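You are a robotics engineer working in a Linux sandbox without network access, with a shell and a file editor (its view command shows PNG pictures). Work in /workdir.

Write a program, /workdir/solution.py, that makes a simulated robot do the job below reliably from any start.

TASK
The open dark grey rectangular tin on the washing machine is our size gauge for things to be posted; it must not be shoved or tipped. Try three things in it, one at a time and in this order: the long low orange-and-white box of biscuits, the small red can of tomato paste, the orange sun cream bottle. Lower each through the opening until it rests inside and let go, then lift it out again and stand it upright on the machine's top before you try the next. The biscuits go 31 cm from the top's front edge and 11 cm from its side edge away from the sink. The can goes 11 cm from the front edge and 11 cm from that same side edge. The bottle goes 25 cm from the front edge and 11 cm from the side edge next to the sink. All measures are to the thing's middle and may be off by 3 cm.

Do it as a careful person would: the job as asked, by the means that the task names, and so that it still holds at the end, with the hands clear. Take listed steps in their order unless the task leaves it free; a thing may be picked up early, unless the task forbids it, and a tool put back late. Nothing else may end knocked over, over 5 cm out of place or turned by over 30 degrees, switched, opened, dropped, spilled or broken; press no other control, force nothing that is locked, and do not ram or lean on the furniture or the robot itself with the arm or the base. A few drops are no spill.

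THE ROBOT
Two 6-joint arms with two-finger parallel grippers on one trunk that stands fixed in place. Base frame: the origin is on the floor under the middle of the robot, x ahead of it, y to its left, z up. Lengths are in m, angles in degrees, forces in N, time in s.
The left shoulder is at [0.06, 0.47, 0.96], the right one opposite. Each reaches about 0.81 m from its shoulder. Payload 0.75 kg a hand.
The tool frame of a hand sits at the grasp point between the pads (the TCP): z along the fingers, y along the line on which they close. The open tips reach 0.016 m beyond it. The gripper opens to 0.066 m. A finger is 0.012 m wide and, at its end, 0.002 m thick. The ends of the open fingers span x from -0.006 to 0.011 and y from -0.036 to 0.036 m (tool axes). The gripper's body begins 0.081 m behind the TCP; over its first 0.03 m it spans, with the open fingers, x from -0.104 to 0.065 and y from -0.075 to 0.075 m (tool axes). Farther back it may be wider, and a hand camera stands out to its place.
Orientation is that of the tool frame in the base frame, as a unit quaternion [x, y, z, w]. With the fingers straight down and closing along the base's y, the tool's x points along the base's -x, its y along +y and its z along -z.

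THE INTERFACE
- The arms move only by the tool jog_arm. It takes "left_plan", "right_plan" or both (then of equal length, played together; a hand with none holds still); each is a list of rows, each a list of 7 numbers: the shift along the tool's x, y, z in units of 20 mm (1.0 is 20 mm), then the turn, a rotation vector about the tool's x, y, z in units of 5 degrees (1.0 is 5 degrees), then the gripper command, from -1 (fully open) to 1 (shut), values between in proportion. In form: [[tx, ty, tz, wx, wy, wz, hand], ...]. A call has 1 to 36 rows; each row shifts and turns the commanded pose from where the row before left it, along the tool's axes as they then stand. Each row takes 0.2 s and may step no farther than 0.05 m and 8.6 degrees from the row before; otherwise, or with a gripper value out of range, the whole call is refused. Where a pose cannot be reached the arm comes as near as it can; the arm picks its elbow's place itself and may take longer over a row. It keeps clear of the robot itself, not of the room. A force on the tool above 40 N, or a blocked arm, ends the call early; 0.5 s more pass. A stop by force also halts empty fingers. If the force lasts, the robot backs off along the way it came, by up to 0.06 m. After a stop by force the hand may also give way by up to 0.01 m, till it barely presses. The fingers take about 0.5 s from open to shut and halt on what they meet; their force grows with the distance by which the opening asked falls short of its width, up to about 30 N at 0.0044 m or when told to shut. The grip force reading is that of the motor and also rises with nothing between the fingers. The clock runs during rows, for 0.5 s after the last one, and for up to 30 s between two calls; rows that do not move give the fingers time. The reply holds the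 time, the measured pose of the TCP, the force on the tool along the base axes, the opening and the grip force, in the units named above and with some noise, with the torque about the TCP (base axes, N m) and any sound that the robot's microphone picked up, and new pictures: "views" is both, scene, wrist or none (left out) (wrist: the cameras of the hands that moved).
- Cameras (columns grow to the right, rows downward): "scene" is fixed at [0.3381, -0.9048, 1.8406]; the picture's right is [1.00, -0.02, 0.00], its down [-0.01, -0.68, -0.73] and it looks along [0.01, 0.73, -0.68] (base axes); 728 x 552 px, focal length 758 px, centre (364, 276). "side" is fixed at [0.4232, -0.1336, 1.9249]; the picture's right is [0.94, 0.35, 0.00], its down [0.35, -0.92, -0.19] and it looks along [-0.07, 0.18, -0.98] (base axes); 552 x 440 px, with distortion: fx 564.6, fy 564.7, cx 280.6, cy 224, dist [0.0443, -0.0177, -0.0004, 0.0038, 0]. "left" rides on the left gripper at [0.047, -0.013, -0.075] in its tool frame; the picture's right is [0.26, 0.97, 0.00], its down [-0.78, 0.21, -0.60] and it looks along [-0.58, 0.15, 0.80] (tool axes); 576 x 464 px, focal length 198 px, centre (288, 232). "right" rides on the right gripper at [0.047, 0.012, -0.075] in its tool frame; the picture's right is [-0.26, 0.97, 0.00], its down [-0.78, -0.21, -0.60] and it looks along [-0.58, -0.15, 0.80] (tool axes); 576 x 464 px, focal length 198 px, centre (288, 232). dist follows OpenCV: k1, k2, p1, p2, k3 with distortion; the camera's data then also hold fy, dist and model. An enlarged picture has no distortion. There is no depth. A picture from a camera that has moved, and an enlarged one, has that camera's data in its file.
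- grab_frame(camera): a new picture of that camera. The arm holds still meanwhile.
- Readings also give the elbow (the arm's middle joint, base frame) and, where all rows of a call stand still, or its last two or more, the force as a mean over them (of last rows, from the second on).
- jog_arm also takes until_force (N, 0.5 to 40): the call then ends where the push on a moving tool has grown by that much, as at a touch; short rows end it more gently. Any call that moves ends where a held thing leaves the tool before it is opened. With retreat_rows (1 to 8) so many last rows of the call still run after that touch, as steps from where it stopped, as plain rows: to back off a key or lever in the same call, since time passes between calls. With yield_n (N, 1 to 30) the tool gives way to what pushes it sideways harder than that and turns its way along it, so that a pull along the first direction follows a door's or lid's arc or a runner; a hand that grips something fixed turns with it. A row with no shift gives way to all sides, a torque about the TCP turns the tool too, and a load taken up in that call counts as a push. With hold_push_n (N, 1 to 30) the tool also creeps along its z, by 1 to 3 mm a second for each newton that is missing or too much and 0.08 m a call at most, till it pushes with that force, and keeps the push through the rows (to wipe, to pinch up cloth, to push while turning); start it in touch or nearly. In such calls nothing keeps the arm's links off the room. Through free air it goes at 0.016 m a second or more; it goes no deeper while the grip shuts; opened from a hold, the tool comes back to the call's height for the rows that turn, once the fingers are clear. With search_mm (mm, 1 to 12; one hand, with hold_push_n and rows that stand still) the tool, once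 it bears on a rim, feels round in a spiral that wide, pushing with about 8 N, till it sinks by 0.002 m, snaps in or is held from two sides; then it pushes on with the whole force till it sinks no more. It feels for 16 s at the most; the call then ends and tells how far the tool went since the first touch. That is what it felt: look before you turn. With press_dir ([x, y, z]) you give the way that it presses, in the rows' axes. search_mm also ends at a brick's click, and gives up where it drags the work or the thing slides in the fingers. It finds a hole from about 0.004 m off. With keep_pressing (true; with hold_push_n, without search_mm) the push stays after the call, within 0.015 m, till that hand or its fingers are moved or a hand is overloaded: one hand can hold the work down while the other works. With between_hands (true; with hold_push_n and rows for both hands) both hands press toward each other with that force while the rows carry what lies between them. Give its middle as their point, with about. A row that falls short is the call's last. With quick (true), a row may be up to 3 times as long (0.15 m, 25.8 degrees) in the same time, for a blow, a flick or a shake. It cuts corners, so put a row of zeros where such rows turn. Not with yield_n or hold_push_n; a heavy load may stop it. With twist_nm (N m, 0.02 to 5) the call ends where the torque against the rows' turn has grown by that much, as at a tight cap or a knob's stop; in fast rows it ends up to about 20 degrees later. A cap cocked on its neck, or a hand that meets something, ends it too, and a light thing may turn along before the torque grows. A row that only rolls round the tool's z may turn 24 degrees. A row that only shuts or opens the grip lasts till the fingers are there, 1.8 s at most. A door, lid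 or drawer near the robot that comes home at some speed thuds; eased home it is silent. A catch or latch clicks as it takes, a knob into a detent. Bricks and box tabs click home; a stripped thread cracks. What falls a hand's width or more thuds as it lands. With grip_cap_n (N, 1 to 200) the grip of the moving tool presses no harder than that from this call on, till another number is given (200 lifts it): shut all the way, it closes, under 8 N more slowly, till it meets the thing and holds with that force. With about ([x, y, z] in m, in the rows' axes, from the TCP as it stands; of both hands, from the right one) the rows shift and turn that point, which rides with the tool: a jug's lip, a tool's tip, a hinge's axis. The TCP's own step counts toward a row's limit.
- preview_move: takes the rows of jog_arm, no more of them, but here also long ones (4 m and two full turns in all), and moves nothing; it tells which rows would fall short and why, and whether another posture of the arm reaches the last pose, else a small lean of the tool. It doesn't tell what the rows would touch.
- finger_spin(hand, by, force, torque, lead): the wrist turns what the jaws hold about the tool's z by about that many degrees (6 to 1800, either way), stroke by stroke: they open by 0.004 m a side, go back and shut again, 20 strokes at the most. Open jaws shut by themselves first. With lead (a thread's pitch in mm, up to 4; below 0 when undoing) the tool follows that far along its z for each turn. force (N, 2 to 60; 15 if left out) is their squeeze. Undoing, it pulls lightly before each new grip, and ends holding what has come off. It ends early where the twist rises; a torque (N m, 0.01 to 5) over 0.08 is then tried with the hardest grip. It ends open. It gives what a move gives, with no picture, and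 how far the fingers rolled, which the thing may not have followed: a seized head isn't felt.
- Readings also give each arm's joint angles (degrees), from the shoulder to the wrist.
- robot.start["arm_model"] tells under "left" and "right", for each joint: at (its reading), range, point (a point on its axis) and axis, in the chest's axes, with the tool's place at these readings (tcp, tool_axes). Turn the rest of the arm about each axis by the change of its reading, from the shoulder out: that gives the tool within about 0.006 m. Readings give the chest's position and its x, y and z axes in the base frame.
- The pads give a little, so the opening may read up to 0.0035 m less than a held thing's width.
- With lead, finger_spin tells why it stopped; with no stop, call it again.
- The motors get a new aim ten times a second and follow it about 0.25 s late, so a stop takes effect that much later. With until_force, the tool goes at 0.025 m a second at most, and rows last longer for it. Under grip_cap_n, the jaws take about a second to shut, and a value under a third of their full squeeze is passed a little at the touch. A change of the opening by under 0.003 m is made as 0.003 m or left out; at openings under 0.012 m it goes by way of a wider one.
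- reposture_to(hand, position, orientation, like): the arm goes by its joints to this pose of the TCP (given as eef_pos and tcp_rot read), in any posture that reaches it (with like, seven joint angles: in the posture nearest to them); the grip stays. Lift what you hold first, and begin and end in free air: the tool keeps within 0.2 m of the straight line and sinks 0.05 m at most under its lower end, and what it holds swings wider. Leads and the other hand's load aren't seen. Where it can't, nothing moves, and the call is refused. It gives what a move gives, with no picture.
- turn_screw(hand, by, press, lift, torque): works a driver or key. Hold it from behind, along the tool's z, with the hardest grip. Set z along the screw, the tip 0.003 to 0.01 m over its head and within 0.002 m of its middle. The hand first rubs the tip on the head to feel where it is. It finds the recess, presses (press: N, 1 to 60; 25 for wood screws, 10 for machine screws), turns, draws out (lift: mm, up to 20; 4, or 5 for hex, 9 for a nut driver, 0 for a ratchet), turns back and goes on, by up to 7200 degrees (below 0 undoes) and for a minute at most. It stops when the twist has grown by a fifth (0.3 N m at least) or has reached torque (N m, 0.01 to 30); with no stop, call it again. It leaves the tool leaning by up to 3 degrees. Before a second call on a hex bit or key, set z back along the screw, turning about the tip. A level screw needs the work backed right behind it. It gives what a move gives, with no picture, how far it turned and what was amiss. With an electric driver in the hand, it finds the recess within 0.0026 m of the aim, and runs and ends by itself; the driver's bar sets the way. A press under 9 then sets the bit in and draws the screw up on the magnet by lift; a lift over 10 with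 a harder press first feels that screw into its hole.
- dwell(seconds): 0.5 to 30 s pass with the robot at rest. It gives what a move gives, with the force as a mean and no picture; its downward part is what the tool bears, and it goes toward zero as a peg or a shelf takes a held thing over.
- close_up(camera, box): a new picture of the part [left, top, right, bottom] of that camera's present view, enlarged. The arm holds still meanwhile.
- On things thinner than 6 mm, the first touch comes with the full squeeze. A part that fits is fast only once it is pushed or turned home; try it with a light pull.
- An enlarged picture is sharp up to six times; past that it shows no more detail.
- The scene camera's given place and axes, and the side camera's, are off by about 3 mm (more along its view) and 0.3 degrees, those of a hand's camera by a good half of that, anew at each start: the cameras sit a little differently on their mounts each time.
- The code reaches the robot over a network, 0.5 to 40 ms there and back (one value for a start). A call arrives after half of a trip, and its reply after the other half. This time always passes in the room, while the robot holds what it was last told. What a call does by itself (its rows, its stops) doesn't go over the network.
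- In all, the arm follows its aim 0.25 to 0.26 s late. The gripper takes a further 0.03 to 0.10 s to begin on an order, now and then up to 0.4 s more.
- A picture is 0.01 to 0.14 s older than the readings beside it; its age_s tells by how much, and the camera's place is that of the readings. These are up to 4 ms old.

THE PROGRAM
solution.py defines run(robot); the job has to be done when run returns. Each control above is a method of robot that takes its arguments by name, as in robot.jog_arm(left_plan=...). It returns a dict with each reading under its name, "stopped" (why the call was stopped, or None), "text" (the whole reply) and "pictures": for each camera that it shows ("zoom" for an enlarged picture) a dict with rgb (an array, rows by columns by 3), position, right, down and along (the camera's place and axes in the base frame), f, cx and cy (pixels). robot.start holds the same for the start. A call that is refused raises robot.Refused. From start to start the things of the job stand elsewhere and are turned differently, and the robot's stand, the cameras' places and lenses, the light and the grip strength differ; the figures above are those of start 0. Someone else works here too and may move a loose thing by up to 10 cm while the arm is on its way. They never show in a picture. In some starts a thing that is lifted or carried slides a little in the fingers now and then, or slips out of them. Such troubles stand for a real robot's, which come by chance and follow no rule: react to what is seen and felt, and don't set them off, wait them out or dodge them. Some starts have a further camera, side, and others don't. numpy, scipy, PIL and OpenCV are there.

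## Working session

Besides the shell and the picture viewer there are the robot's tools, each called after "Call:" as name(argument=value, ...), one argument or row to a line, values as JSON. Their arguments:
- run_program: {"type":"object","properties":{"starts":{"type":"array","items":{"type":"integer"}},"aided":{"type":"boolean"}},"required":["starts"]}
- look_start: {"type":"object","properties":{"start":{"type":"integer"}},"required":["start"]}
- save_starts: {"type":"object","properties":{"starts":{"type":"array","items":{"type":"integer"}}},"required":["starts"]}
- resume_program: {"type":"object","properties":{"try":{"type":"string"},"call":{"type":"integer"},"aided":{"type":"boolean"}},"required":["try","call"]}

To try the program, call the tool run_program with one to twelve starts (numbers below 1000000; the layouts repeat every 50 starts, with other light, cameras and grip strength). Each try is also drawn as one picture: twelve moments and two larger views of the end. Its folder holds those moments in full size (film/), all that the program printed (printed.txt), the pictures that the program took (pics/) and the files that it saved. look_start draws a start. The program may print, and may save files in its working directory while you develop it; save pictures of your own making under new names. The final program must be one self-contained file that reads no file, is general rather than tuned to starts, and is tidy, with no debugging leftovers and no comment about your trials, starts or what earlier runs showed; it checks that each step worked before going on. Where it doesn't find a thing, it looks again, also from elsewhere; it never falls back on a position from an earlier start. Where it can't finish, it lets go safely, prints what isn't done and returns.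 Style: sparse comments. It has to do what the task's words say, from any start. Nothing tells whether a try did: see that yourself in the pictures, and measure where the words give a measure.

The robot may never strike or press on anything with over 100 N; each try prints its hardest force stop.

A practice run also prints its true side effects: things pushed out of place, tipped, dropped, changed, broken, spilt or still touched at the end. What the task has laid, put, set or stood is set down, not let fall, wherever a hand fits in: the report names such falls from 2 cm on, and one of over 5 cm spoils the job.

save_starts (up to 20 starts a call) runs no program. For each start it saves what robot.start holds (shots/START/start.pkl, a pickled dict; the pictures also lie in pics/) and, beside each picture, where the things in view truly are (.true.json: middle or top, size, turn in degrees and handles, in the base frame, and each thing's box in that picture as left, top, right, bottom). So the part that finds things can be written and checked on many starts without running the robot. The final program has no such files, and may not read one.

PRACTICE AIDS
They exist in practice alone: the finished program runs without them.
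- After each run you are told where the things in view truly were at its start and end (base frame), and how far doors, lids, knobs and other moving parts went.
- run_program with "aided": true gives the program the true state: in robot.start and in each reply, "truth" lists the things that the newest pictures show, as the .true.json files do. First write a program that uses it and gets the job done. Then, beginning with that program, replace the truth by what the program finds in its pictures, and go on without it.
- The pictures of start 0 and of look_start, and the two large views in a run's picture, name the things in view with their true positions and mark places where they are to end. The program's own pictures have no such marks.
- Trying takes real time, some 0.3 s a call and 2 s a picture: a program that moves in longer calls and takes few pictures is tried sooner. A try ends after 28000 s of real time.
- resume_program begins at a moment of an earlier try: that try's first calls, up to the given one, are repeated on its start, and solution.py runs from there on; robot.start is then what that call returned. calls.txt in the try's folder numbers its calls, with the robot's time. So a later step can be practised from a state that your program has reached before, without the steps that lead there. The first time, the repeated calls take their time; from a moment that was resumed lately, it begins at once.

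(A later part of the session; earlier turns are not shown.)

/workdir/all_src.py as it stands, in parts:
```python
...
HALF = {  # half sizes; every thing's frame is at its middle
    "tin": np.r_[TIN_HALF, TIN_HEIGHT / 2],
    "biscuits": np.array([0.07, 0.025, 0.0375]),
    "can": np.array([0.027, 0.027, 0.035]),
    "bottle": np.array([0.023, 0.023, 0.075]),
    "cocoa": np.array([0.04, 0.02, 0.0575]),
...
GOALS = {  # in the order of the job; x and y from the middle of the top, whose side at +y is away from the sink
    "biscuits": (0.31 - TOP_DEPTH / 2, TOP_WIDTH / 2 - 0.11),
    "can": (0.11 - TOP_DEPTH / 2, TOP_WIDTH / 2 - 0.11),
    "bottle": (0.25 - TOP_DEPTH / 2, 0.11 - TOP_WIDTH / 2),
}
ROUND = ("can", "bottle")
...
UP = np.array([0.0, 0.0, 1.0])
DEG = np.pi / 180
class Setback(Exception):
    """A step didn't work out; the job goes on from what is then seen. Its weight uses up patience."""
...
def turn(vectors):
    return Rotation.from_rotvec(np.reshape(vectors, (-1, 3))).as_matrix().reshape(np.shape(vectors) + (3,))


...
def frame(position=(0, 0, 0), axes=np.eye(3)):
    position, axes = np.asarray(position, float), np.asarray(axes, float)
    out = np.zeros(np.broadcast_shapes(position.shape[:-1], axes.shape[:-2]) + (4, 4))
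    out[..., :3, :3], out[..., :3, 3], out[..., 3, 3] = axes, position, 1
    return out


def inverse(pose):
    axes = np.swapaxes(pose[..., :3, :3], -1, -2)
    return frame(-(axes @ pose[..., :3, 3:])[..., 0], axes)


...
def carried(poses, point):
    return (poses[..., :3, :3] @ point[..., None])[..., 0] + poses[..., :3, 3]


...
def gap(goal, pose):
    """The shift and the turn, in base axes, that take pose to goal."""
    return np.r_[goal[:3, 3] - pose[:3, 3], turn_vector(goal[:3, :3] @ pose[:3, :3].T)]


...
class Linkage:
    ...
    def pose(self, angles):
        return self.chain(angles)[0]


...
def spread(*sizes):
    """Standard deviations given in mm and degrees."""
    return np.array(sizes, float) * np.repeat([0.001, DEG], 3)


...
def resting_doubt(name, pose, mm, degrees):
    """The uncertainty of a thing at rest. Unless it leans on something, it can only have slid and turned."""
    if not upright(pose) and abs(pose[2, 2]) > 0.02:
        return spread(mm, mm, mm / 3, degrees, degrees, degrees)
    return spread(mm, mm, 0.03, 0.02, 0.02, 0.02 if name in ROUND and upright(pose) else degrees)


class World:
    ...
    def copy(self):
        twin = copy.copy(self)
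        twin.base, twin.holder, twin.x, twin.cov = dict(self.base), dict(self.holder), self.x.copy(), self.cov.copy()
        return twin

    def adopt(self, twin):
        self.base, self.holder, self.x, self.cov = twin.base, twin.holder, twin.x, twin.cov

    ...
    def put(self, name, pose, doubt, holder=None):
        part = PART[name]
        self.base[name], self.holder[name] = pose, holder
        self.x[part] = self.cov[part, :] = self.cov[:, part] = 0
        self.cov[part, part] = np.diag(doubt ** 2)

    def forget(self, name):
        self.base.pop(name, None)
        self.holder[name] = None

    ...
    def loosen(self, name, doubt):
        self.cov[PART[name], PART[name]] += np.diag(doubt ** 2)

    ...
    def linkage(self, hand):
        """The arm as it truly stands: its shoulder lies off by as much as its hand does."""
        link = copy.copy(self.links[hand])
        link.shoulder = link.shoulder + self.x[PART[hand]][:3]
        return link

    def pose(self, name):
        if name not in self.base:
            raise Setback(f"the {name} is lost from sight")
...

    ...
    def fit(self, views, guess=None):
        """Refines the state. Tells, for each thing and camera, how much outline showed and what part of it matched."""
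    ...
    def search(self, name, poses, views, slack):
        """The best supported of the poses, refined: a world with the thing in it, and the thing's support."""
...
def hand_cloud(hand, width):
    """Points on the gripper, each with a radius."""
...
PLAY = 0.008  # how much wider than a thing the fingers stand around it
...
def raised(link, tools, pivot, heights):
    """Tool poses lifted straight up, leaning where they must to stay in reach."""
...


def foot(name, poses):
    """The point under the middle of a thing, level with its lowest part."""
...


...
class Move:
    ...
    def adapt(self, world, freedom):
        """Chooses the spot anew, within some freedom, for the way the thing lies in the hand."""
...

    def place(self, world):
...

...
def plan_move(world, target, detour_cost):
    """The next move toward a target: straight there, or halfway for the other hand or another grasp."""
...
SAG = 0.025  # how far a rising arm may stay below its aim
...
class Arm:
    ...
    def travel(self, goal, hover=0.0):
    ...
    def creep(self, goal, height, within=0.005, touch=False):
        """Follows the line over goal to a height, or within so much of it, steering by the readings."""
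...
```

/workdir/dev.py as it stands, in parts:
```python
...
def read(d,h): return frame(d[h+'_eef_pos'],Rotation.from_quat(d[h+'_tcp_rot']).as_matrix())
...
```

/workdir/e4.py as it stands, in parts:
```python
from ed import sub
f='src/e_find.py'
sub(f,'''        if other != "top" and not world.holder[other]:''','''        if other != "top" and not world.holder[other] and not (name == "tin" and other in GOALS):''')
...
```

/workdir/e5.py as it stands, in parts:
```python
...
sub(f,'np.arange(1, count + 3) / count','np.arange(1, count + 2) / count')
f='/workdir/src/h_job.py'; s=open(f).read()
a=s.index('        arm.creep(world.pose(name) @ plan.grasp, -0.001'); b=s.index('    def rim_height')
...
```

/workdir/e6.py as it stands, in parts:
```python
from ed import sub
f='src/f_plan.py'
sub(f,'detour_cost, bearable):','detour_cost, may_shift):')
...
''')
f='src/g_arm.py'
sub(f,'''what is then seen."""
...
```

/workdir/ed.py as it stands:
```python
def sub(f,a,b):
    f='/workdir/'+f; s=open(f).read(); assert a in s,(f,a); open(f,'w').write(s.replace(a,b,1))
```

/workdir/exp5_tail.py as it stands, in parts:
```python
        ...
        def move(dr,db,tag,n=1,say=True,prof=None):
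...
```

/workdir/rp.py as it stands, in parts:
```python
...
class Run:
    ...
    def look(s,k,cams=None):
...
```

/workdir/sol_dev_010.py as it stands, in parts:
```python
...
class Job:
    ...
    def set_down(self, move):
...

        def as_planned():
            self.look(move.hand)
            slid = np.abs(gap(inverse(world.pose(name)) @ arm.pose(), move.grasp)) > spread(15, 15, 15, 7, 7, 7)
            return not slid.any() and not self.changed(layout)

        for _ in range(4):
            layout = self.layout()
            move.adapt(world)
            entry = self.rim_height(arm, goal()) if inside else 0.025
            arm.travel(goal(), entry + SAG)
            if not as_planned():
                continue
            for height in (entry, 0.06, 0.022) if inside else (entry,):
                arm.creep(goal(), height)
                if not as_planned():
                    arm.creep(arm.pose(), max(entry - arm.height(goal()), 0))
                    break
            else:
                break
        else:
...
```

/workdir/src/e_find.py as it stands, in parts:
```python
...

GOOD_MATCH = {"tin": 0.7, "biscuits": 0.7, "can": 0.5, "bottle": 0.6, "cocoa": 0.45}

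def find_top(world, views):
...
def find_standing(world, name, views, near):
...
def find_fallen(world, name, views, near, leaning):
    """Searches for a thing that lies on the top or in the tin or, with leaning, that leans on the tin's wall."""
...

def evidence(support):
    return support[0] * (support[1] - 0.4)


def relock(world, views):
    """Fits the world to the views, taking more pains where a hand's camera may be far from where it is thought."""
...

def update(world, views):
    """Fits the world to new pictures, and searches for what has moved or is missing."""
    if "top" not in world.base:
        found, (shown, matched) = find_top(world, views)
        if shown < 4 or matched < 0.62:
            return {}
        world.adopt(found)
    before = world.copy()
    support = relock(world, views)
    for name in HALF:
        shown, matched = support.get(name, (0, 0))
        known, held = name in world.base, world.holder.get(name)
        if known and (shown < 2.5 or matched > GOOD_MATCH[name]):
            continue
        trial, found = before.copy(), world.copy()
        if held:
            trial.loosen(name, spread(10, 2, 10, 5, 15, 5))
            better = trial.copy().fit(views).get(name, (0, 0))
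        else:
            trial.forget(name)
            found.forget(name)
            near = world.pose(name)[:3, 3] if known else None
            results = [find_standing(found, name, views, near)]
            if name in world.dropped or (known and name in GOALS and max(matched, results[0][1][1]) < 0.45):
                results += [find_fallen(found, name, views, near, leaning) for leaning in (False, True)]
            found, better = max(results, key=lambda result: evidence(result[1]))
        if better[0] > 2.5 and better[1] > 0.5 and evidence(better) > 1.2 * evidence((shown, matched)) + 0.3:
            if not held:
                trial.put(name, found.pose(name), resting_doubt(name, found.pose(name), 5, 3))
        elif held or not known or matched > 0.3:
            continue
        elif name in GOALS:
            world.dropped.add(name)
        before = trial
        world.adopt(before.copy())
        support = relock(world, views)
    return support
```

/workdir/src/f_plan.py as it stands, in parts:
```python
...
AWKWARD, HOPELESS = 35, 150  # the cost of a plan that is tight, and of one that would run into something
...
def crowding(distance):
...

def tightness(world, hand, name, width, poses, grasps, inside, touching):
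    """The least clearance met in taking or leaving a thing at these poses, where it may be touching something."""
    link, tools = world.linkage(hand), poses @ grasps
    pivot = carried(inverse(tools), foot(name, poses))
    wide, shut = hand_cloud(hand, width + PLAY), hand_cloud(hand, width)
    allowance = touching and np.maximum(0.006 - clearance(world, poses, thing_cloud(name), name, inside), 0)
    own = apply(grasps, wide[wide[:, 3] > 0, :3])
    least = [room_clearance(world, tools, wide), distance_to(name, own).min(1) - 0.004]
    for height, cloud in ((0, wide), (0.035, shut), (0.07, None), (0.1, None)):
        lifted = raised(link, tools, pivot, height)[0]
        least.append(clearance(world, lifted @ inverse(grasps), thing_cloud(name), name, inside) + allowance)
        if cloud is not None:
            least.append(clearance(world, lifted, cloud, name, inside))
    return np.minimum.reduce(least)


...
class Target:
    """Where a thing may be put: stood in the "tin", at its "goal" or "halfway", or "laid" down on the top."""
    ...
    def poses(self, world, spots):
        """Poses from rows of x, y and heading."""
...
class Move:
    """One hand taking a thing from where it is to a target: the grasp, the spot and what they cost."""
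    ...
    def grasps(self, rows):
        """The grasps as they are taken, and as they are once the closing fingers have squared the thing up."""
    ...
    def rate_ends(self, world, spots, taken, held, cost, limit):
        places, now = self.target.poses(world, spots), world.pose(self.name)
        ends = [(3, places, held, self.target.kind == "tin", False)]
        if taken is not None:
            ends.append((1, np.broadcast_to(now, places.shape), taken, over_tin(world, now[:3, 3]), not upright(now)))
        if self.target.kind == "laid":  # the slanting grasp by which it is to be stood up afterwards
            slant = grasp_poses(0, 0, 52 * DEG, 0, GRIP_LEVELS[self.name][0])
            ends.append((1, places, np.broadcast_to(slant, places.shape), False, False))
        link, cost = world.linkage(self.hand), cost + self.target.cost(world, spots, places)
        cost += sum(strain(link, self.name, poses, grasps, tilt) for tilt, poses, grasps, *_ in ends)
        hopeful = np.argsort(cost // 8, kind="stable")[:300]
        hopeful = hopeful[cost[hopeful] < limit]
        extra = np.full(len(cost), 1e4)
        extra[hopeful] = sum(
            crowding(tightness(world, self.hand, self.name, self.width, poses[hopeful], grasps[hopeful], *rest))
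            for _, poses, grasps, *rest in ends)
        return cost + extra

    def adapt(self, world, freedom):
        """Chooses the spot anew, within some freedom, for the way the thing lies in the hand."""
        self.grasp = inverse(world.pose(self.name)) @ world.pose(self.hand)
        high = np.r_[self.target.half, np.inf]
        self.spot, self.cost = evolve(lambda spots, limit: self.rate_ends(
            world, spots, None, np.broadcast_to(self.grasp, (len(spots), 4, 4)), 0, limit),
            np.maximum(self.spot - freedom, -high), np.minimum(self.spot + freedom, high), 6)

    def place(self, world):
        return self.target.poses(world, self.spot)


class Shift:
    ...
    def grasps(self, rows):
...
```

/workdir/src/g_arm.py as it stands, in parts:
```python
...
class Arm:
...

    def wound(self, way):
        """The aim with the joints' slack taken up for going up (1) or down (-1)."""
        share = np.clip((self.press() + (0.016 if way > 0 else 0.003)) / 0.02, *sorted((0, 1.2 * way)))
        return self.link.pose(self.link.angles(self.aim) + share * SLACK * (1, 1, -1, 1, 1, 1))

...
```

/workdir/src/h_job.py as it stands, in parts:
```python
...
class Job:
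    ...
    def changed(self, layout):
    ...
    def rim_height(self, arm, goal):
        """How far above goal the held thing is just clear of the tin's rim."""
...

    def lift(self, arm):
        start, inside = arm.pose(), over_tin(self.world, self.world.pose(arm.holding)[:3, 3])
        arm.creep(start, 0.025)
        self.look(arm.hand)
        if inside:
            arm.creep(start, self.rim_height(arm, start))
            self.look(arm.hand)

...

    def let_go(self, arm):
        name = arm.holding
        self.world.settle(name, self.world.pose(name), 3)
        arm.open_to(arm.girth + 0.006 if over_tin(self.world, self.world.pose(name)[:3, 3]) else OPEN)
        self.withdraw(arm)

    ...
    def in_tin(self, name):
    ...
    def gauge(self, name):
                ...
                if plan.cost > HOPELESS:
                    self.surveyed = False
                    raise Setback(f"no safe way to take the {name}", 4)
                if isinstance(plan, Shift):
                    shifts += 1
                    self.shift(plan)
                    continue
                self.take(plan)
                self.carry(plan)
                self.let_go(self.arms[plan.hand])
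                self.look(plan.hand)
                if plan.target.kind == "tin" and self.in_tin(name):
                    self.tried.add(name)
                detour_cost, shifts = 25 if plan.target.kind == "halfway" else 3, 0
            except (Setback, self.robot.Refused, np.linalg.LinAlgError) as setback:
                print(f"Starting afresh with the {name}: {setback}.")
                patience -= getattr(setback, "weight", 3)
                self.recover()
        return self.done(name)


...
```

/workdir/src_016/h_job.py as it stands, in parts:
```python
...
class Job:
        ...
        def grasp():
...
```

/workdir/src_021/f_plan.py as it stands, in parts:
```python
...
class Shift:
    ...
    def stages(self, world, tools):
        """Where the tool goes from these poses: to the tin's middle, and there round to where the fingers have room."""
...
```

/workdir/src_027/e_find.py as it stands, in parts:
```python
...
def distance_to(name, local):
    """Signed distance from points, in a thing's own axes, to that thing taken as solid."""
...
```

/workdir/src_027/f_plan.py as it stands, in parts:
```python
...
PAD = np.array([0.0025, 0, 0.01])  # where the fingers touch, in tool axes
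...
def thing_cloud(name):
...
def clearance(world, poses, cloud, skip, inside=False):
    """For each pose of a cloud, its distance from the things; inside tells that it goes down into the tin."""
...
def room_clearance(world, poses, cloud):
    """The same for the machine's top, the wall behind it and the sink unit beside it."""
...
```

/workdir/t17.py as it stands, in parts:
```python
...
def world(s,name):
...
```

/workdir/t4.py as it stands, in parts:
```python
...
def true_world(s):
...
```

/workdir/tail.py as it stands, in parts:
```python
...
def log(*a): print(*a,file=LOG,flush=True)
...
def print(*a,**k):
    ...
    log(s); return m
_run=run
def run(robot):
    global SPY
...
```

```bash
cd /workdir && cp -r src src_028 && python3 - <<'E'
from ed import sub
# planner: the thing's clearance counts on its own
sub('src/f_plan.py','''def tightness(world, hand, name, width, poses, grasps, inside, touching):
    """The least clearance met in taking or leaving a thing at these poses, where it may be touching something."""
''','''def tightness(world, hand, name, width, poses, grasps, inside, touching):
    """The cost of how near hand and thing come to others, if it is taken or left at these poses."""
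''')
sub('src/f_plan.py','''    least = [room_clearance(world, tools, wide), distance_to(name, own).min(1) - 0.004]
''','''    of_hand, of_thing = [room_clearance(world, tools, wide), distance_to(name, own).min(1) - 0.004], []
''')
sub('src/f_plan.py','''        least.append(clearance(world, lifted @ inverse(grasps), thing_cloud(name), name, inside) + allowance)
        if cloud is not None:
            least.append(clearance(world, lifted, cloud, name, inside))
    return np.minimum.reduce(least)
''','''        of_thing.append(clearance(world, lifted @ inverse(grasps), thing_cloud(name), name, inside) + allowance)
        if cloud is not None:
            of_hand.append(clearance(world, lifted, cloud, name, inside))
    by_hand, by_thing = (crowding(np.minimum.reduce(distances)) for distances in (of_hand, of_thing))
    return np.maximum(by_hand, by_thing) if touching else by_hand + by_thing
''')
sub('src/f_plan.py','''        extra[hopeful] = sum(
            crowding(tightness(world, self.hand, self.name, self.width, poses[hopeful], grasps[hopeful], *rest))
            for _, poses, grasps, *rest in ends)
''','''        extra[hopeful] = sum(tightness(world, self.hand, self.name, self.width, poses[hopeful], grasps[hopeful], *rest)
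                             for _, poses, grasps, *rest in ends)
''')
# tracker
sub('src/e_find.py','''def evidence(support):
    return support[0] * (support[1] - 0.4)
''','''def find_held(world, name, views):
    """Searches for how a held thing has slid and swung between the fingertips."""
    hand, results = world.holder[name], []
    for swing, slide in itertools.product(np.arange(-3, 4) * 17 * DEG, (0, 0.016)):
        moved = frame(PAD + slide * UP, turn([0, swing, 0])) @ frame(-PAD) @ inverse(world.pose(hand))
        trial = world.copy()
        trial.put(name, moved @ world.pose(name), spread(10, 2, 10, 5, 10, 5), hand)
        shown, matched = trial.copy().fit(views).get(name, (0, 0))
        results.append((trial, (shown, matched - 0.08 * abs(swing))))
    return best_of(results)


def evidence(support):
    return support[0] * (support[1] - 0.4)


def best_of(results):
    return max(results, key=lambda result: evidence(result[1]))
''')
sub('src/e_find.py','''        trial, found = before.copy(), world.copy()
        if held:
            trial.loosen(name, spread(10, 2, 10, 5, 15, 5))
            better = trial.copy().fit(views).get(name, (0, 0))
        else:
            trial.forget(name)
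''','''        if held:
            trial, better = find_held(before, name, views)
        else:
            trial, found = before.copy(), world.copy()
            trial.forget(name)
''')
sub('src/e_find.py','found, better = max(results, key=lambda result: evidence(result[1]))','found, better = best_of(results)')
sub('src/e_find.py','"tin": 0.7, "biscuits": 0.7,','"tin": 0.86, "biscuits": 0.78,')
E
cat > t23.py <<'E'
from rp import *
import re,sys
np.set_printoptions(precision=0,suppress=True,linewidth=200)
for spec in sys.argv[1:]:
    d,ks=spec.split(':'); R=Run(d)
    for k in eval(ks):
        w,V=R.look(k); t=time.process_time(); sup=update(w,V); T=R.L[k]['true']; out=''
        for n in ['tin']+[n for n in GOALS if w.holder.get(n)]:
            P=w.pose(n); out+=' | %s %.0f/%.2f e%s tilt %.0f/%.0f'%(n[:3],*sup.get(n,(0,0)),(P[:3,3]-T[n]['centre'])*1e3,np.arccos(min(P[2,2],1))/DEG,T[n].get('tilt',0))
        print(d[-2:],k,'cpu %.1f'%(time.process_time()-t),out)
E
export OMP_NUM_THREADS=1 OPENBLAS_NUM_THREADS=1; python3 t23.py "028_start68:range(8,16)" "028_start69:[16]" "027_start33:[47,48,49,50]" "028_start75:[57,58]" "016_start17:[69]"
grep -ho "tin\*\? [0-9]*/[0-9.]*\|bis\*\? [0-9]*/[0-9.]*" runs/02[78]_*/log.txt | python3 -c "
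import sys,numpy as np,collections
D=collections.defaultdict(list)
for l in sys.stdin:
    n,s=l.split(); a,b=s.split('/')
    if float(a)>2.5: D[n].append(float(b))
for n,v in D.items(): print(n,len(v),np.percentile(v,[1,3,5,10,25,50]))"
```

```text
68 8 cpu 0.2  | tin 14/0.98 e[-6.  4.  0.] tilt 0/0 | bis 19/0.94 e[-6.  3. -0.] tilt 5/3
68 9 cpu 5.2  | tin 13/0.96 e[-7.  5. -0.] tilt 0/0 | bis 12/0.94 e[-6.  3. -0.] tilt 35/35
68 10 cpu 5.2  | tin 13/0.83 e[-6. -4.  0.] tilt 0/0 | bis 14/0.96 e[-6.  3. -0.] tilt 44/45
68 11 cpu 5.0  | tin 13/0.95 e[-6.  5. -0.] tilt 0/0 | bis 15/0.92 e[-5.  4. -0.] tilt 43/42
68 12 cpu 5.2  | tin 13/0.98 e[-6.  5. -0.] tilt 0/0 | bis 14/0.95 e[-6.  3.  0.] tilt 42/42
68 13 cpu 5.3  | tin 13/0.96 e[-6.  5. -0.] tilt 0/0 | bis 14/0.92 e[-5.  3. -0.] tilt 42/43
68 14 cpu 4.9  | tin 13/0.85 e[-6. -3.  0.] tilt 0/0 | bis 11/0.89 e[-5.  4. -2.] tilt 49/46
68 15 cpu 5.1  | tin 15/0.98 e[-6.  5. -0.] tilt 0/0 | bis 15/0.94 e[-6.  3. -1.] tilt 47/47
69 16 cpu 3.8  | tin 28/0.93 e[-5.  2.  0.] tilt 0/0 | bis 20/0.93 e[-5.  2. -2.] tilt 4/4
33 47 cpu 0.2  | tin 21/0.95 e[-3. -1.  0.] tilt 0/0
33 48 cpu 0.2  | tin 21/0.95 e[-3. -1.  0.] tilt 0/0 | can 6/0.83 e[-3.  7. -3.] tilt 16/1
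33 49 cpu 0.2  | tin 23/0.96 e[-3. -1.  0.] tilt 0/0 | can 7/0.70 e[-2.  6. -3.] tilt 20/7
33 50 cpu 3.6  | tin 28/0.94 e[-3. -1.  0.] tilt 0/0 | can 9/0.89 e[-4.  1. -0.] tilt 14/12
75 57 cpu 1.0  | tin 22/0.99 e[-3.  1. -1.] tilt 0/0 | can 8/0.85 e[-1. 12. 19.] tilt 5/0
75 58 cpu 3.6  | tin 26/0.92 e[-3.  1. -1.] tilt 0/0 | can 10/0.87 e[-3.  2.  0.] tilt 4/4
17 69 cpu 3.5  | tin 18/0.92 e[-1.  3. -0.] tilt 0/0 | bot 11/0.66 e[-0.  3.  0.] tilt 1/1
tin 1416 [0.7915 0.8445 0.87   0.9    0.93   0.96  ]
bis 1154 [0.8  0.83 0.85 0.89 0.93 0.96]
bis* 253 [0.546 0.67  0.736 0.79  0.84  0.89 ]
```

```bash
cd /workdir && cat > t24.py <<'E'
import re,glob,sys,numpy as np
n=0
for d in sorted(sum((glob.glob('/workdir/runs/%s*'%p) for p in sys.argv[1:]),[])):
    out=[]
    for l in open(d+'/log.txt'):
        if l.startswith('LOOK') and '*' in l:
            t=re.search(r'tin \d+/\S+ e\((\S+) (\S+) (\S+)',l); m=re.search(r'(\w+)\* (\d+/\S+) e\((\S+) (\S+) (-?\d+).*?tilt (\d+)/(\d+)',l)
            if not(t and m): continue
            n+=1; e=np.array(m.groups()[2:5],float)-np.array(t.groups(),float)
            if np.linalg.norm(e)>5.5 or abs(int(m[6])-int(m[7]))>7: out.append('L%s %s %s %s tilt %s/%s'%(l.split()[1],m[1],m[2],e.astype(int),m[6],m[7]))
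    if out and 'start68' not in d: print(d[14:],' | '.join(out))
print(n)
E
python3 t24.py 014 016 027 028
```

```text
014_start13 L19 bis 13/0.89 [ 1  4 -4] tilt 2/3 | L20 bis 13/0.90 [ 1  5 -5] tilt 1/5
014_start4 L64 bot 10/0.62 [3 0 6] tilt 1/0
016_start23 L58 bot 6/0.66 [ 1 -8  2] tilt 6/1
027_start33 L48 can 6/0.83 [ 0  8 -3] tilt 16/1 | L49 can 7/0.70 [ 1  7 -3] tilt 20/7
028_start72 L67 bot 10/0.61 [ 0 -1  7] tilt 2/0
028_start75 L57 can 8/0.85 [ 2 11 20] tilt 5/0 | L78 can 6/0.64 [-2  2  7] tilt 1/2
1243
```

```bash
cd /workdir && export OMP_NUM_THREADS=1 OPENBLAS_NUM_THREADS=1; awk '/LOOK 56 /,/LOOK 60 /' runs/028_start75/log.txt | grep -v "^    c" | cut -c1-330; python3 rp.py 028_start75 "[57,58]" can; cat > t25.py <<'E'
from rp import *
R=Run('028_start75'); w,V=R.look(57); T=R.L[57]['true']
hand=w.holder['can']
for swing,slide in itertools.product((0,),(0,.008,.016,.024)):
    moved = frame(PAD + slide * UP, turn([0, swing, 0])) @ frame(-PAD) @ inverse(w.pose(hand))
    t=w.copy(); t.put('can',moved@w.pose('can'),spread(10,2,10,5,10,5),hand); s=t.fit(V)['can']
    print(slide,s,evidence(s),(t.pose('can')[:3,3]-T['can']['centre'])*1e3)
E
python3 t25.py
```

```text
LOOK 56 c457 t517.7 cpu 0.2 right [-0.2  0.3  0.2 -0.1 -0.1  0.1] 9/0.78  | top 20/0.99 | tin 22/0.98 e(-3 1 -1 0.1d) | bis 22/0.93 e(-3 2 0 -0.6d) | can 10/0.80 e(-3 3 0) | bot 11/0.78 e(-3 2 0) | coc 17/0.81 e(-3 2 1 0.3d)
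     clear -35.9 true tin [0.495, 0.027, 0.87] 25.0
  creep from 23.0 to 0.0
  crept to -1.3 (0.0) in 4, off [-0.4 -0.9 -0.  -0.3  0.2  0.1]
  creep from 0.0 to 25.0
  crept to 28.8 (25.0) in 2, off [ 1.6  1.1 -0.   0.1  0.  -0.1]
LOOK 57 c468 t525.8 cpu 1.1 right [ 1.   3.  -2.8 -0.6  0.6  0.8] 8/0.74  G[al 8 lev 19 roll 1.3 pitch 10.0] | top 20/0.99 | tin 22/0.99 e(-3 1 -1 0.1d) | bis 22/0.93 e(-3 2 0 -0.6d) | can* 8/0.85 e(-1 12 19 tilt 5/0) | bot 11/0.81 e(-3 2 0) | coc 17/0.81 e(-3 2 1 0.3d)
     clear -34.4 true tin [0.495, 0.027, 0.87] 25.0
LOOK 58 c473 t534.4 cpu 0.9 right [ 0.7 -4.2 -0.2 -0.1 -0.2 -1.1] 19/0.89  G[al 1 lev 38 roll -1.4 pitch 13.8] | top 22/0.99 | tin 26/0.92 e(-3 1 -1 0.2d) | bis 25/0.91 e(-3 2 0 -0.6d) | can* 10/0.88 e(-3 2 0 tilt 4/4) | bot 5/0.55 e(-3 2 0) | coc 20/0.83 e(-3 2 1 0.4d)
     clear -1.1 true tin [0.495, 0.027, 0.87] 25.0
LOOK 59 c478 t537.9 cpu 0.5 right [-0.2 -0.4 -0.3  0.   0.1 -0. ] 21/0.93  G[al 1 lev 39 roll -1.8 pitch 13.9] | top 22/0.99 | tin 27/0.98 e(-3 1 -1 0.2d) | bis 30/0.92 e(-3 2 0 -0.6d) | can* 10/0.87 e(-3 1 0 tilt 1/1) | bot 5/0.50 e(-3 2 0) | coc 17/0.81 e(-3 2 1 0.3d)
     clear -1.0 true tin [0.495, 0.027, 0.87] 25.0
  creep from 49.3 to 25.0
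  crept to 24.1 (25.0) in 4, off [-0.5 -0.  -0.  -0.1 -0.  -0.1]
LOOK 60 c486 t542.4 cpu 0.9 right [-0.2 -0.5 -0.1  0.1 -0.   0. ] 21/0.89  G[al 1 lev 39 roll -1.9 pitch 13.3] | top 21/1.00 | tin 27/0.97 e(-3 1 -1 0.2d) | bis 31/0.89 e(-3 2 0 -0.6d) | can* 11/0.86 e(-3 2 -1 tilt 1/0) | bot 6/0.51 e(-3 2 0) | coc 17/0.81 e(-3 2 1 0.3d)
57 {'top': '20/0.99', 'tin': '22/0.99', 'biscuits': '22/0.93', 'can': '6/0.27', 'bottle': '11/0.81', 'cocoa': '17/0.81', 'scene': '54/0.94', 'side': '35/0.90', 'right eye': '9/0.45'}
58 {'top': '22/0.99', 'tin': '27/0.89', 'biscuits': '25/0.90', 'can': '8/0.48', 'bottle': '5/0.55', 'cocoa': '20/0.84', 'scene': '49/0.90', 'side': '40/0.83', 'right eye': '18/0.79'}
0 (np.float64(9.772361966262213), np.float64(0.8857860404726626)) 4.747277025656165 [-2.2373  2.6765  0.3285]
0.008 (np.float64(9.875400002015652), np.float64(0.8684358505844332)) 4.625991399805715 [-2.2575  2.5923  0.2367]
0.016 (np.float64(10.056218047607333), np.float64(0.8526658796402284)) 4.552106788374114 [-2.2753  2.5407  0.0688]
0.024 (np.float64(10.064346453937048), np.float64(0.8821723595143756)) 4.852749676664965 [-2.2596  2.4746 -0.1114]
```

View /workdir/v/a.png

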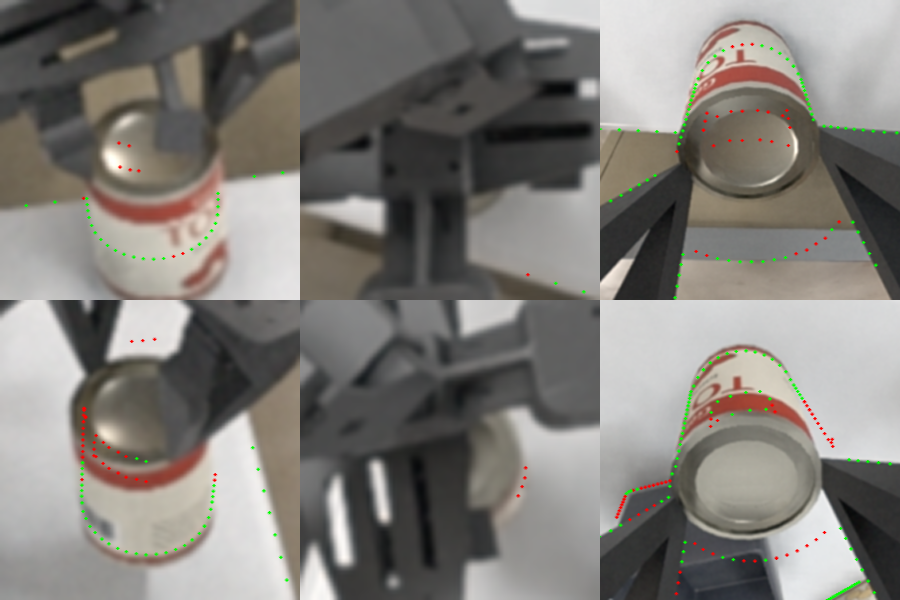

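```bash
cd /workdir && grep -ho "\(can\|bot\|coc\)\*\? [0-9]*/[0-9.]*" runs/02[78]_*/log.txt | python3 -c "
import sys,numpy as np,collections
D=collections.defaultdict(list)
for l in sys.stdin:
    n,s=l.split(); a,b=s.split('/')
    if float(a)>2.5: D[n].append(float(b))
for n,v in D.items(): print(n,len(v),np.percentile(v,[1,3,5,10,25,50]))"
python3 - <<'E'
from ed import sub
s=open('/workdir/src/e_find.py').read()
a=s.index('def update(')
s=s[:a]+'''def update(world, views):
    """Fits the world to new pictures, and searches for what has slid, moved or is missing."""
    if "top" not in world.base:
        found, (shown, matched) = find_top(world, views)
        if shown < 4 or matched < 0.62:
            return {}
        world.adopt(found)
    for name in filter(world.holder.get, GOALS):
        shown, matched = world.copy().fit(views).get(name, (0, 0))
        if shown > 2.5 and matched < max(GOOD_MATCH[name], 0.68):
            found, better = find_held(world, name, views)
            if outweighs(better, (shown, matched)):
                world.adopt(found)
    before = world.copy()
    support = relock(world, views)
    for name in HALF:
        known, (shown, matched) = name in world.base, support.get(name, (0, 0))
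        if known and (world.holder[name] or shown < 2.5 or matched > GOOD_MATCH[name]):
            continue
        rest, near = world.copy(), world.pose(name)[:3, 3] if known else None
        rest.forget(name)
        results = [find_standing(rest, name, views, near)]
        if name in world.dropped or (known and name in GOALS and max(matched, results[0][1][1]) < 0.45):
            results += [find_fallen(rest, name, views, near, leaning) for leaning in (False, True)]
        found, better = best_of(results)
        if outweighs(better, (shown, matched)):
            before.put(name, found.pose(name), resting_doubt(name, found.pose(name), 5, 3))
        elif known and matched <= 0.3:
            before.forget(name)
            world.dropped |= {name} & GOALS.keys()
        else:
            continue
        world.adopt(before.copy())
        support = relock(world, views)
    return support


'''
open('/workdir/src/e_find.py','w').write(s)
sub('src/e_find.py','''def best_of(results):''','''def outweighs(support, former):
    return support[0] > 2.5 and support[1] > 0.5 and evidence(support) > 1.2 * evidence(former) + 0.3


def best_of(results):''')
sub('src/e_find.py','''            world.dropped |= {name} & GOALS.keys()
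''','''            if name in GOALS:
                world.dropped.add(name)
''')
E
export OMP_NUM_THREADS=1 OPENBLAS_NUM_THREADS=1; python3 t23.py "028_start68:[9,10,14]" "028_start69:[16]" "027_start33:[48,49,50]" "028_start75:[57,58,78]" "016_start17:[69]" "016_start23:[58]" "028_start72:[67]"  "014_start4:[64]"
```

```text
can 1075 [0.46 0.55 0.61 0.68 0.8  0.86]
bot 1149 [0.5  0.54 0.56 0.62 0.67 0.75]
coc 1416 [0.7  0.73 0.78 0.81 0.85 0.9 ]
can* 264 [0.64   0.6789 0.69   0.72   0.79   0.85  ]
bot* 221 [0.446 0.498 0.53  0.57  0.64  0.74 ]
68 9 cpu 5.1  | tin 13/0.96 e[-6.  5. -0.] tilt 0/0 | bis 12/0.94 e[-6.  3. -0.] tilt 35/35
68 10 cpu 5.0  | tin 13/0.83 e[-6. -4.  0.] tilt 0/0 | bis 14/0.96 e[-6.  3. -0.] tilt 44/45
68 14 cpu 4.8  | tin 13/0.85 e[-6. -3.  0.] tilt 0/0 | bis 11/0.89 e[-5.  4. -2.] tilt 49/46
69 16 cpu 3.0  | tin 28/0.93 e[-5.  2.  0.] tilt 0/0 | bis 20/0.93 e[-5.  2. -2.] tilt 4/4
33 48 cpu 0.3  | tin 21/0.95 e[-3. -1.  0.] tilt 0/0 | can 6/0.83 e[-3.  7. -3.] tilt 16/1
33 49 cpu 0.4  | tin 23/0.96 e[-3. -1.  0.] tilt 0/0 | can 7/0.70 e[-2.  6. -3.] tilt 20/7
33 50 cpu 3.5  | tin 28/0.94 e[-3. -1.  0.] tilt 0/0 | can 9/0.89 e[-4.  1. -0.] tilt 14/12
75 57 cpu 2.9  | tin 22/0.99 e[-3.  1. -1.] tilt 0/0 | can 10/0.89 e[-2.  3.  0.] tilt 1/0
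75 58 cpu 3.5  | tin 26/0.92 e[-3.  1. -1.] tilt 0/0 | can 10/0.87 e[-3.  2.  0.] tilt 4/4
75 78 cpu 3.4  | tin 24/0.94 e[-3.  1. -1.] tilt 0/0 | can 5/0.84 e[-3.  3. -2.] tilt 3/2
17 69 cpu 3.4  | tin 18/0.92 e[-1.  3. -0.] tilt 0/0 | bot 11/0.66 e[-0.  3.  0.] tilt 1/1
23 58 cpu 3.0  | tin 22/0.88 e[-5. -3.  1.] tilt 0/0 | bot 6/0.65 e[ -4. -11.   3.] tilt 6/1
72 67 cpu 3.5  | tin 15/0.91 e[ 2.  5. -0.] tilt 0/0 | bot 10/0.61 e[2. 4. 7.] tilt 2/0
t4 64 cpu 4.8  | tin 10/0.80 e[-7.  2. -0.] tilt 0/0 | bot 11/0.72 e[-4.  3.  2.] tilt 1/0
```

```bash
cd /workdir && python3 - <<'E'
from ed import sub
s=open('/workdir/src/h_job.py').read()
a=s.index('    def lift(self, arm):'); b=s.index('    def let_go(self, arm):')
s=s[:a]+'''    def lift(self, move):
        """Lifts the held thing clear, looking at it in stages. Tells whether it stayed deep enough in the fingers."""
        world, arm = self.world, self.arms[move.hand]
        start = arm.pose()
        for stage in range(1 + self.in_tin(move.name)):
            arm.creep(start, self.rim_height(arm, start) if stage else 0.025)
            self.look(move.hand)
            if move.fussy and carried(inverse(world.pose(move.name)) @ arm.pose(), PAD)[2] > move.levels[1] + 0.007:
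                return False
        return True

    def bring(self, move):
        """Takes the held thing to just above its resting place, looking on the way down that it still fits."""
        world, arm, name = self.world, self.arms[move.hand], move.name

        def as_planned():
            self.look(move.hand)
            slid = np.abs(gap(inverse(world.pose(name)) @ arm.pose(), move.grasp)) > spread(15, 15, 15, 7, 7, 7)
            if slid.any() or self.changed(layout):
                return False
            if move.target.kind == "tin":
                move.adapt(world, (0.004, 0.004, 0))
            return True

        for _ in range(4):
            layout, heights = self.layout(), [0.025]
            move.replan(world)
            if move.target.kind == "tin":
                entry = self.rim_height(arm, arm.placing(move.place(world)))
                heights = [entry, 0.055, 0.02] if name in ROUND else [entry, entry - 0.022, 0.055, 0.02]
            arm.travel(arm.placing(move.place(world)), heights[0] + SAG)
            if not as_planned():
                continue
            for height in heights:
                arm.creep(arm.placing(move.place(world)), height)
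                if not as_planned():
                    self.lift(move)
                    break
            else:
                return
        raise Setback(f"no steady way down for the {name}")

    def set_down(self, arm, place):
        for _ in range(2):
            arm.creep(arm.placing(place), -0.003, 0.001, touch=True)
            self.look(arm.hand)
            if arm.height(arm.placing(place)) < 0.005:
                return
        raise Setback(f"the {arm.holding} doesn't come to rest")

    def carry(self, move):
        """Stands the held thing at its target or, where that keeps failing, at any free spot."""
        arm, origin = self.arms[move.hand], self.world.pose(move.name)
        for attempt in range(5):
            try:
                if not self.lift(move) and not attempt:
                    print(f"The {move.name} slid in the fingers and is put back for a new grasp.")
                    self.set_down(arm, origin)
                    return False
                if attempt == 2:
                    move.divert()
                self.bring(move)
                self.set_down(arm, move.place(self.world))
                return True
            except Setback as setback:
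                if not arm.holding or attempt == 4:
                    raise
                print(f"Trying again: {setback}.")

'''+s[b:]
open('/workdir/src/h_job.py','w').write(s)
E
sed -n '/def gauge/,/return self.done/p' src/h_job.py | head -5
```

```text
    def gauge(self, name):
        """Tries a thing in the tin, if that is still to do, and stands it at its place. Tells whether it got done."""
        world, detour_cost, shifts, patience = self.world, 3, 0, 12
        for _ in range(24):
            if patience <= 0:
```

```bash
cd /workdir && python3 - <<'E'
from ed import sub
J='src/h_job.py'
sub(J,'''    def lift(self, move):
        """Lifts the held thing clear, looking at it in stages. Tells whether it stayed deep enough in the fingers."""
''','''    def lift(self, move, strict):
        """Lifts the held thing clear in stages. With strict, it gives up if the thing slides to the fingertips."""
''')
sub(J,'if move.fussy and carried(','if strict and carried(')
sub(J,'''    def bring(self, move):
''','''    def bring(self, move, worst_cost):
''')
sub(J,'''            move.replan(world)
''','''            move.adapt(world)
            if move.cost > worst_cost and move.target.kind in ("tin", "goal"):
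                print(f"The {name} lies badly in the fingers and is stood aside for a new grasp.")
                move.divert(world)
''')
sub(J,'''                    self.lift(move)
                    break
''','''                    arm.creep(arm.pose(), self.rim_height(arm, arm.pose()) if self.in_tin(name) else 0.025)
                    break
''')
sub(J,'''    def carry(self, move):
        """Stands the held thing at its target or, where that keeps failing, at any free spot."""
        arm, origin = self.arms[move.hand], self.world.pose(move.name)
        for attempt in range(5):
            try:
                if not self.lift(move) and not attempt:
''','''    def carry(self, move, strict):
        """Stands the held thing at its target or, failing that, at a free spot. Tells whether it left its place."""
        arm, origin = self.arms[move.hand], self.world.pose(move.name)
        worst_cost = move.cost + AWKWARD / 2 if strict else HOPELESS
        for attempt in range(5):
            try:
                if not self.lift(move, strict and not attempt):
''')
sub(J,'''                    move.divert()
                self.bring(move)
''','''                    move.divert(self.world)
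                self.bring(move, worst_cost)
''')
sub(J,'''        for _ in range(24):
            if patience <= 0:''','''        for step in range(24):
            if patience <= 0:''')
sub(J,'''                self.carry(plan)
''','''                moved = self.carry(plan, strict=step < 10)
''')
sub(J,'''                detour_cost, shifts = 25 if plan.target.kind == "halfway" else 3, 0
''','''                if moved:
                    detour_cost, shifts = 25 if plan.target.kind == "halfway" else 3, 0
''')
sub('src/f_plan.py','''    def adapt(self, world, freedom):
''','''    def adapt(self, world, freedom=(1, 1, np.pi)):
''')
sub('src/f_plan.py','''    def place(self, world):
''','''    def divert(self, world):
        self.target = Target("laid" if self.target.kind == "laid" else "halfway", self.name, self.hand)
        self.adapt(world)

    def place(self, world):
''')
sub('src/g_arm.py','''    def wound(self, way):''','''    def placing(self, pose):
        """Where the hand has to be for the held thing to be at pose."""
        return pose @ inverse(self.world.pose(self.holding)) @ self.pose()

    def wound(self, way):''')
sub('tail.py','_run=run\n','''_adapt=Move.adapt
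def adapt(s,w,*a):
    c=s.cost; _adapt(s,w,*a)
    if not a: log('ADAPT',s.name,s.target.kind,'%.1f>%.1f'%(c,s.cost),s.spot[:2]*1e3)
Move.adapt=adapt
_run=run
''')
E
./mk.sh; awk 'length>120' src/*.py; ls t1*.py; sed -n 1,30p t17.py | cut -c1-200; head -20 lay.py | cut -c1-200
```

```text
ok
t1.py
t10.py
t11.py
t12.py
t13.py
t14.py
t15.py
t16.py
t17.py
t18.py
t19.py
from t4 import *
def lying(w,name,x,y,h):
    tin=w.pose('tin'); return resting(w,name,carried(tin,np.array([x,y,0])),tin[:3,:3]@headings(h)@turn([0,np.pi/2,0]))
def world(s,name):
    w=true_world(s)
    for n in GOALS:
        if n==name: break
        w.put(n,Target('goal',n).poses(w,np.zeros(3)),np.ones(6)*1e-3)
    return w
def report(w,m):
    P=w.pose(m.name);t=P@m.grasp;b=m.best
    c=tightness(w,m.hand,m.name,m.width,P[None],m.grasp[None],bool(over_tin(w,P[:3,3])),True)[0]*1e3
    le=raised(w.links[m.hand],t,carried(inverse(t),foot(m.name,P)),np.array([0,.125]))[1]/DEG
    return '%s %s cost %5.1f roll %3.0f pitch %4.0f along %2.0f level %3.0f tilt %2.0f clear %4.1f lean %.0f/%.0f'%(m.target.kind,m.hand[0],m.cost,*b[4:6]/DEG,*b[6:8]*1e3,np.arccos(-t[2,2])/DEG,c,*le)
if __name__=='__main__':
  for s in eval(sys.argv[1]):
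    w=world(s,'can');tin=w.pose('tin')
    print(s,[ (round(float(np.linalg.norm((tin[:3,3]-w.links[h].shoulder)[:2])),3), np.round(unit((tin[:3,3]-w.links[h].shoulder)*(1,1,0))@tin[:3,:2],2)) for h in HANDS])
    for x,y,h in eval(sys.argv[2]):
        w.put('can',lying(w,'can',x/1e3,y/1e3,h*DEG),np.ones(6)*1e-3)
        print('  ',x,y,h,' | '.join(report(w,Move(w,hand,Target('laid','can',hand))) for hand in HANDS),flush=True)
import pickle,json,glob,os,sys
import numpy as np
def truth(s):
    T={}
    for f in glob.glob(f'/workdir/shots/{s}/pics/*.true.json'):
        for t in json.load(open(f))['things']: T[t['name']]=t
    return T
def start(s): return pickle.load(open(f'/workdir/shots/{s}/start.pkl','rb'))
if __name__=='__main__':
  L=np.array([.06,.47]);R=np.array([.06,-.47])
  for s in range(40):
    T=truth(s); tin=np.array(T['biscuit tin']['centre'][:2]); yaw=T['biscuit tin']['yaw']
    w=np.array(T['washer top']['top'][:2])-[.504,.074]
    def ang(S):
        v=tin-S; return (yaw-np.degrees(np.arctan2(v[1],v[0]))+90)%180-90
    c=lambda n:np.array(T[n]['centre'][:2])
    n=np.linalg.norm
    print(s,'tinL %.3f %4.0f tinR %.3f %4.0f | bisL %.3f canR %.3f canL %.3f botR %.3f | gB %.3f gBot %.3f'%(n(tin-L),ang(L),n(tin-R),ang(R),n(c('box of biscuits')-L),n(c('tin')-R),n(c('tin')-L),n(c('
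```

```bash
cd /workdir && sed -n 1,14p t4.py | cut -c1-220; cat > t26.py <<'E'
from t4 import *
def parts(w,m,P,G):
    link=w.linkage(m.hand); t=(P@G)[None]; piv=carried(inverse(t),foot(m.name,P[None])); H=[];T=[];L=[]
    for h,c in ((0,hand_cloud(m.hand,m.width+PLAY)),(.035,hand_cloud(m.hand,m.width)),(.07,None),(.1,None)):
        l,le=raised(link,t,piv,h); L.append(le[0]/DEG)
        T.append(clearance(w,l@inverse(G),thing_cloud(m.name),m.name,True)[0]*1e3)
        if c is not None: H.append(clearance(w,l,c,m.name,True)[0]*1e3)
    return 'hand %.1f thing %.1f lean %.0f/%.0f'%(min(H),min(T),L[0],L[-1])
for s in eval(sys.argv[1]):
    w=true_world(s); out=''
    m=plan_move(w,Target('tin','biscuits'),3)
    if m.target.kind!='tin':
        out+='via half %s %.0f '%(m.hand[0],m.cost); w.put('biscuits',m.place(w),np.ones(6)*1e-3); m=plan_move(w,Target('tin','biscuits'),25)
    G=m.grasps(m.best[None])[1][0]
    print(s,out,m.target.kind,m.hand[0],'cost %.1f x %.0f y %.0f pitch %.0f al %.0f lev %.0f'%(m.cost,*m.best[:2]*1e3,m.best[5]/DEG,*m.best[6:8]*1e3),parts(w,m,m.place(w),G),flush=True)
E
export OMP_NUM_THREADS=1 OPENBLAS_NUM_THREADS=1; (python3 t26.py "range(0,40,2)" > o1.txt & python3 t26.py "range(1,40,2)" > o2.txt; wait); cat o1.txt o2.txt | sort -n
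```

```text
from dev import *
import sys
def true_world(s):
    d=lay.start(s);w=World(d)
    for n,p in true_poses(lay.truth(s)).items(): w.put(n,p,np.ones(6)*1e-3)
    return w
if __name__=='__main__':
  for s in eval(sys.argv[1]):
    w=true_world(s);print('start',s)
    for n in GOALS:
        for kind in ('tin','goal'):
            for k in range(3):
                t=time.time();m=plan_move(w,Target(kind,n),3 if k==0 else 30);P=m.place(w);b=m.best
                G=[m.grasp,m.grasps(b[None]*(np.arange(8)!=4))[0]];c=[tightness(w,m.hand,n,p[None],g[None],bool(over_tin(w,p[:3,3])))[0]*1e3 for p,g in zip((w.pose(n),P),G)]
0  tin l cost 14.0 x 0 y 0 pitch -0 al -1 lev 21 hand 5.2 thing 11.8 lean 0/0
1  tin l cost 15.2 x 0 y 0 pitch -1 al 1 lev 21 hand 5.2 thing 12.0 lean 0/2
2  tin l cost 21.0 x -0 y -0 pitch 20 al -7 lev 19 hand 2.7 thing 10.8 lean 0/6
3  tin l cost 14.4 x -0 y 0 pitch 2 al 1 lev 21 hand 5.0 thing 11.8 lean 0/0
4  tin l cost 13.8 x 0 y 0 pitch 0 al -1 lev 20 hand 5.2 thing 11.9 lean 0/0
5  tin l cost 15.5 x 0 y -0 pitch 2 al -2 lev 20 hand 4.9 thing 11.5 lean 0/5
6  tin l cost 19.1 x -0 y 0 pitch 15 al -2 lev 15 hand 2.7 thing 11.7 lean 0/3
7  tin l cost 17.1 x 0 y 0 pitch 7 al 0 lev 22 hand 4.9 thing 11.5 lean 0/6
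8  tin l cost 18.6 x -0 y -0 pitch 14 al -4 lev 15 hand 2.7 thing 12.0 lean 0/2
9  tin l cost 14.3 x -0 y 0 pitch -1 al 1 lev 21 hand 5.0 thing 11.7 lean 0/0
10  tin l cost 13.8 x -0 y -0 pitch 0 al -2 lev 20 hand 5.0 thing 12.0 lean 0/0
11  tin l cost 21.0 x 1 y -2 pitch 15 al -10 lev 17 hand 2.8 thing 10.6 lean 1/7
12  tin l cost 20.9 x -1 y -0 pitch 21 al -6 lev 19 hand 2.7 thing 11.3 lean 0/4
13  tin l cost 19.1 x 0 y 0 pitch 13 al -5 lev 23 hand 4.2 thing 11.3 lean 0/5
14  tin l cost 14.2 x -0 y -0 pitch -0 al -2 lev 20 hand 5.1 thing 12.0 lean 0/1
15  tin l cost 32.4 x 1 y -13 pitch 24 al -11 lev 24 hand 2.7 thing 9.7 lean 6/11
16  tin l cost 13.7 x -0 y -0 pitch 0 al -4 lev 20 hand 5.1 thing 12.0 lean 0/0
17  tin l cost 19.8 x 0 y 0 pitch 16 al -8 lev 16 hand 2.6 thing 11.6 lean 0/3
18  tin l cost 24.3 x 0 y 1 pitch 24 al -13 lev 22 hand 2.7 thing 10.8 lean 0/6
19 via half l 2  tin r cost 26.5 x -0 y -0 pitch 24 al -21 lev 22 hand 2.7 thing 10.4 lean 0/6
20  tin l cost 14.9 x -0 y 0 pitch -1 al 2 lev 21 hand 5.2 thing 11.9 lean 0/1
21  tin l cost 19.5 x 1 y -0 pitch 16 al -10 lev 16 hand 2.7 thing 11.3 lean 0/2
22  tin l cost 14.7 x 0 y -0 pitch 2 al 2 lev 21 hand 5.1 thing 11.9 lean 0/0
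23  tin l cost 21.6 x -0 y 0 pitch 21 al -8 lev 19 hand 2.7 thing 11.3 lean 0/5
24  tin l cost 14.8 x -0 y -0 pitch 0 al -0 lev 22 hand 5.2 thing 11.9 lean 0/0
25 via half l 5  tin r cost 23.6 x 1 y 0 pitch 20 al -15 lev 18 hand 2.7 thing 10.5 lean 0/5
26  tin l cost 14.4 x -0 y 0 pitch 1 al -1 lev 21 hand 5.1 thing 11.7 lean 0/0
27  tin l cost 14.9 x -0 y -0 pitch 1 al 2 lev 20 hand 4.9 thing 11.8 lean 0/2
28  tin l cost 14.7 x 0 y 0 pitch 0 al -2 lev 20 hand 4.7 thing 11.9 lean 0/0
29  tin l cost 15.7 x 0 y -0 pitch 1 al -5 lev 20 hand 5.0 thing 11.1 lean 0/6
30  tin l cost 19.2 x -0 y 0 pitch 15 al -2 lev 16 hand 2.7 thing 11.4 lean 0/5
31  tin l cost 15.0 x -0 y -0 pitch 0 al 3 lev 20 hand 4.9 thing 11.7 lean 0/4
32  tin l cost 17.1 x -0 y -1 pitch 7 al -1 lev 21 hand 4.7 thing 11.1 lean 0/6
33  tin l cost 24.1 x -0 y 0 pitch 23 al -15 lev 21 hand 2.7 thing 10.9 lean 0/5
34  tin l cost 21.7 x 0 y 0 pitch 22 al -2 lev 20 hand 2.7 thing 11.3 lean 0/5
35 via half l 7  tin r cost 22.3 x 1 y 0 pitch 17 al 8 lev 16 hand 2.7 thing 11.1 lean 0/0
36  tin l cost 21.6 x -1 y 8 pitch 14 al -1 lev 20 hand 3.8 thing 10.7 lean 4/10
37  tin l cost 14.8 x -0 y -0 pitch -0 al 2 lev 20 hand 5.0 thing 11.8 lean 0/2
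38  tin l cost 14.3 x -1 y 0 pitch 0 al -2 lev 20 hand 5.1 thing 11.4 lean 0/0
39  tin l cost 14.7 x -0 y -0 pitch -0 al 2 lev 21 hand 5.1 thing 11.8 lean 0/4
```

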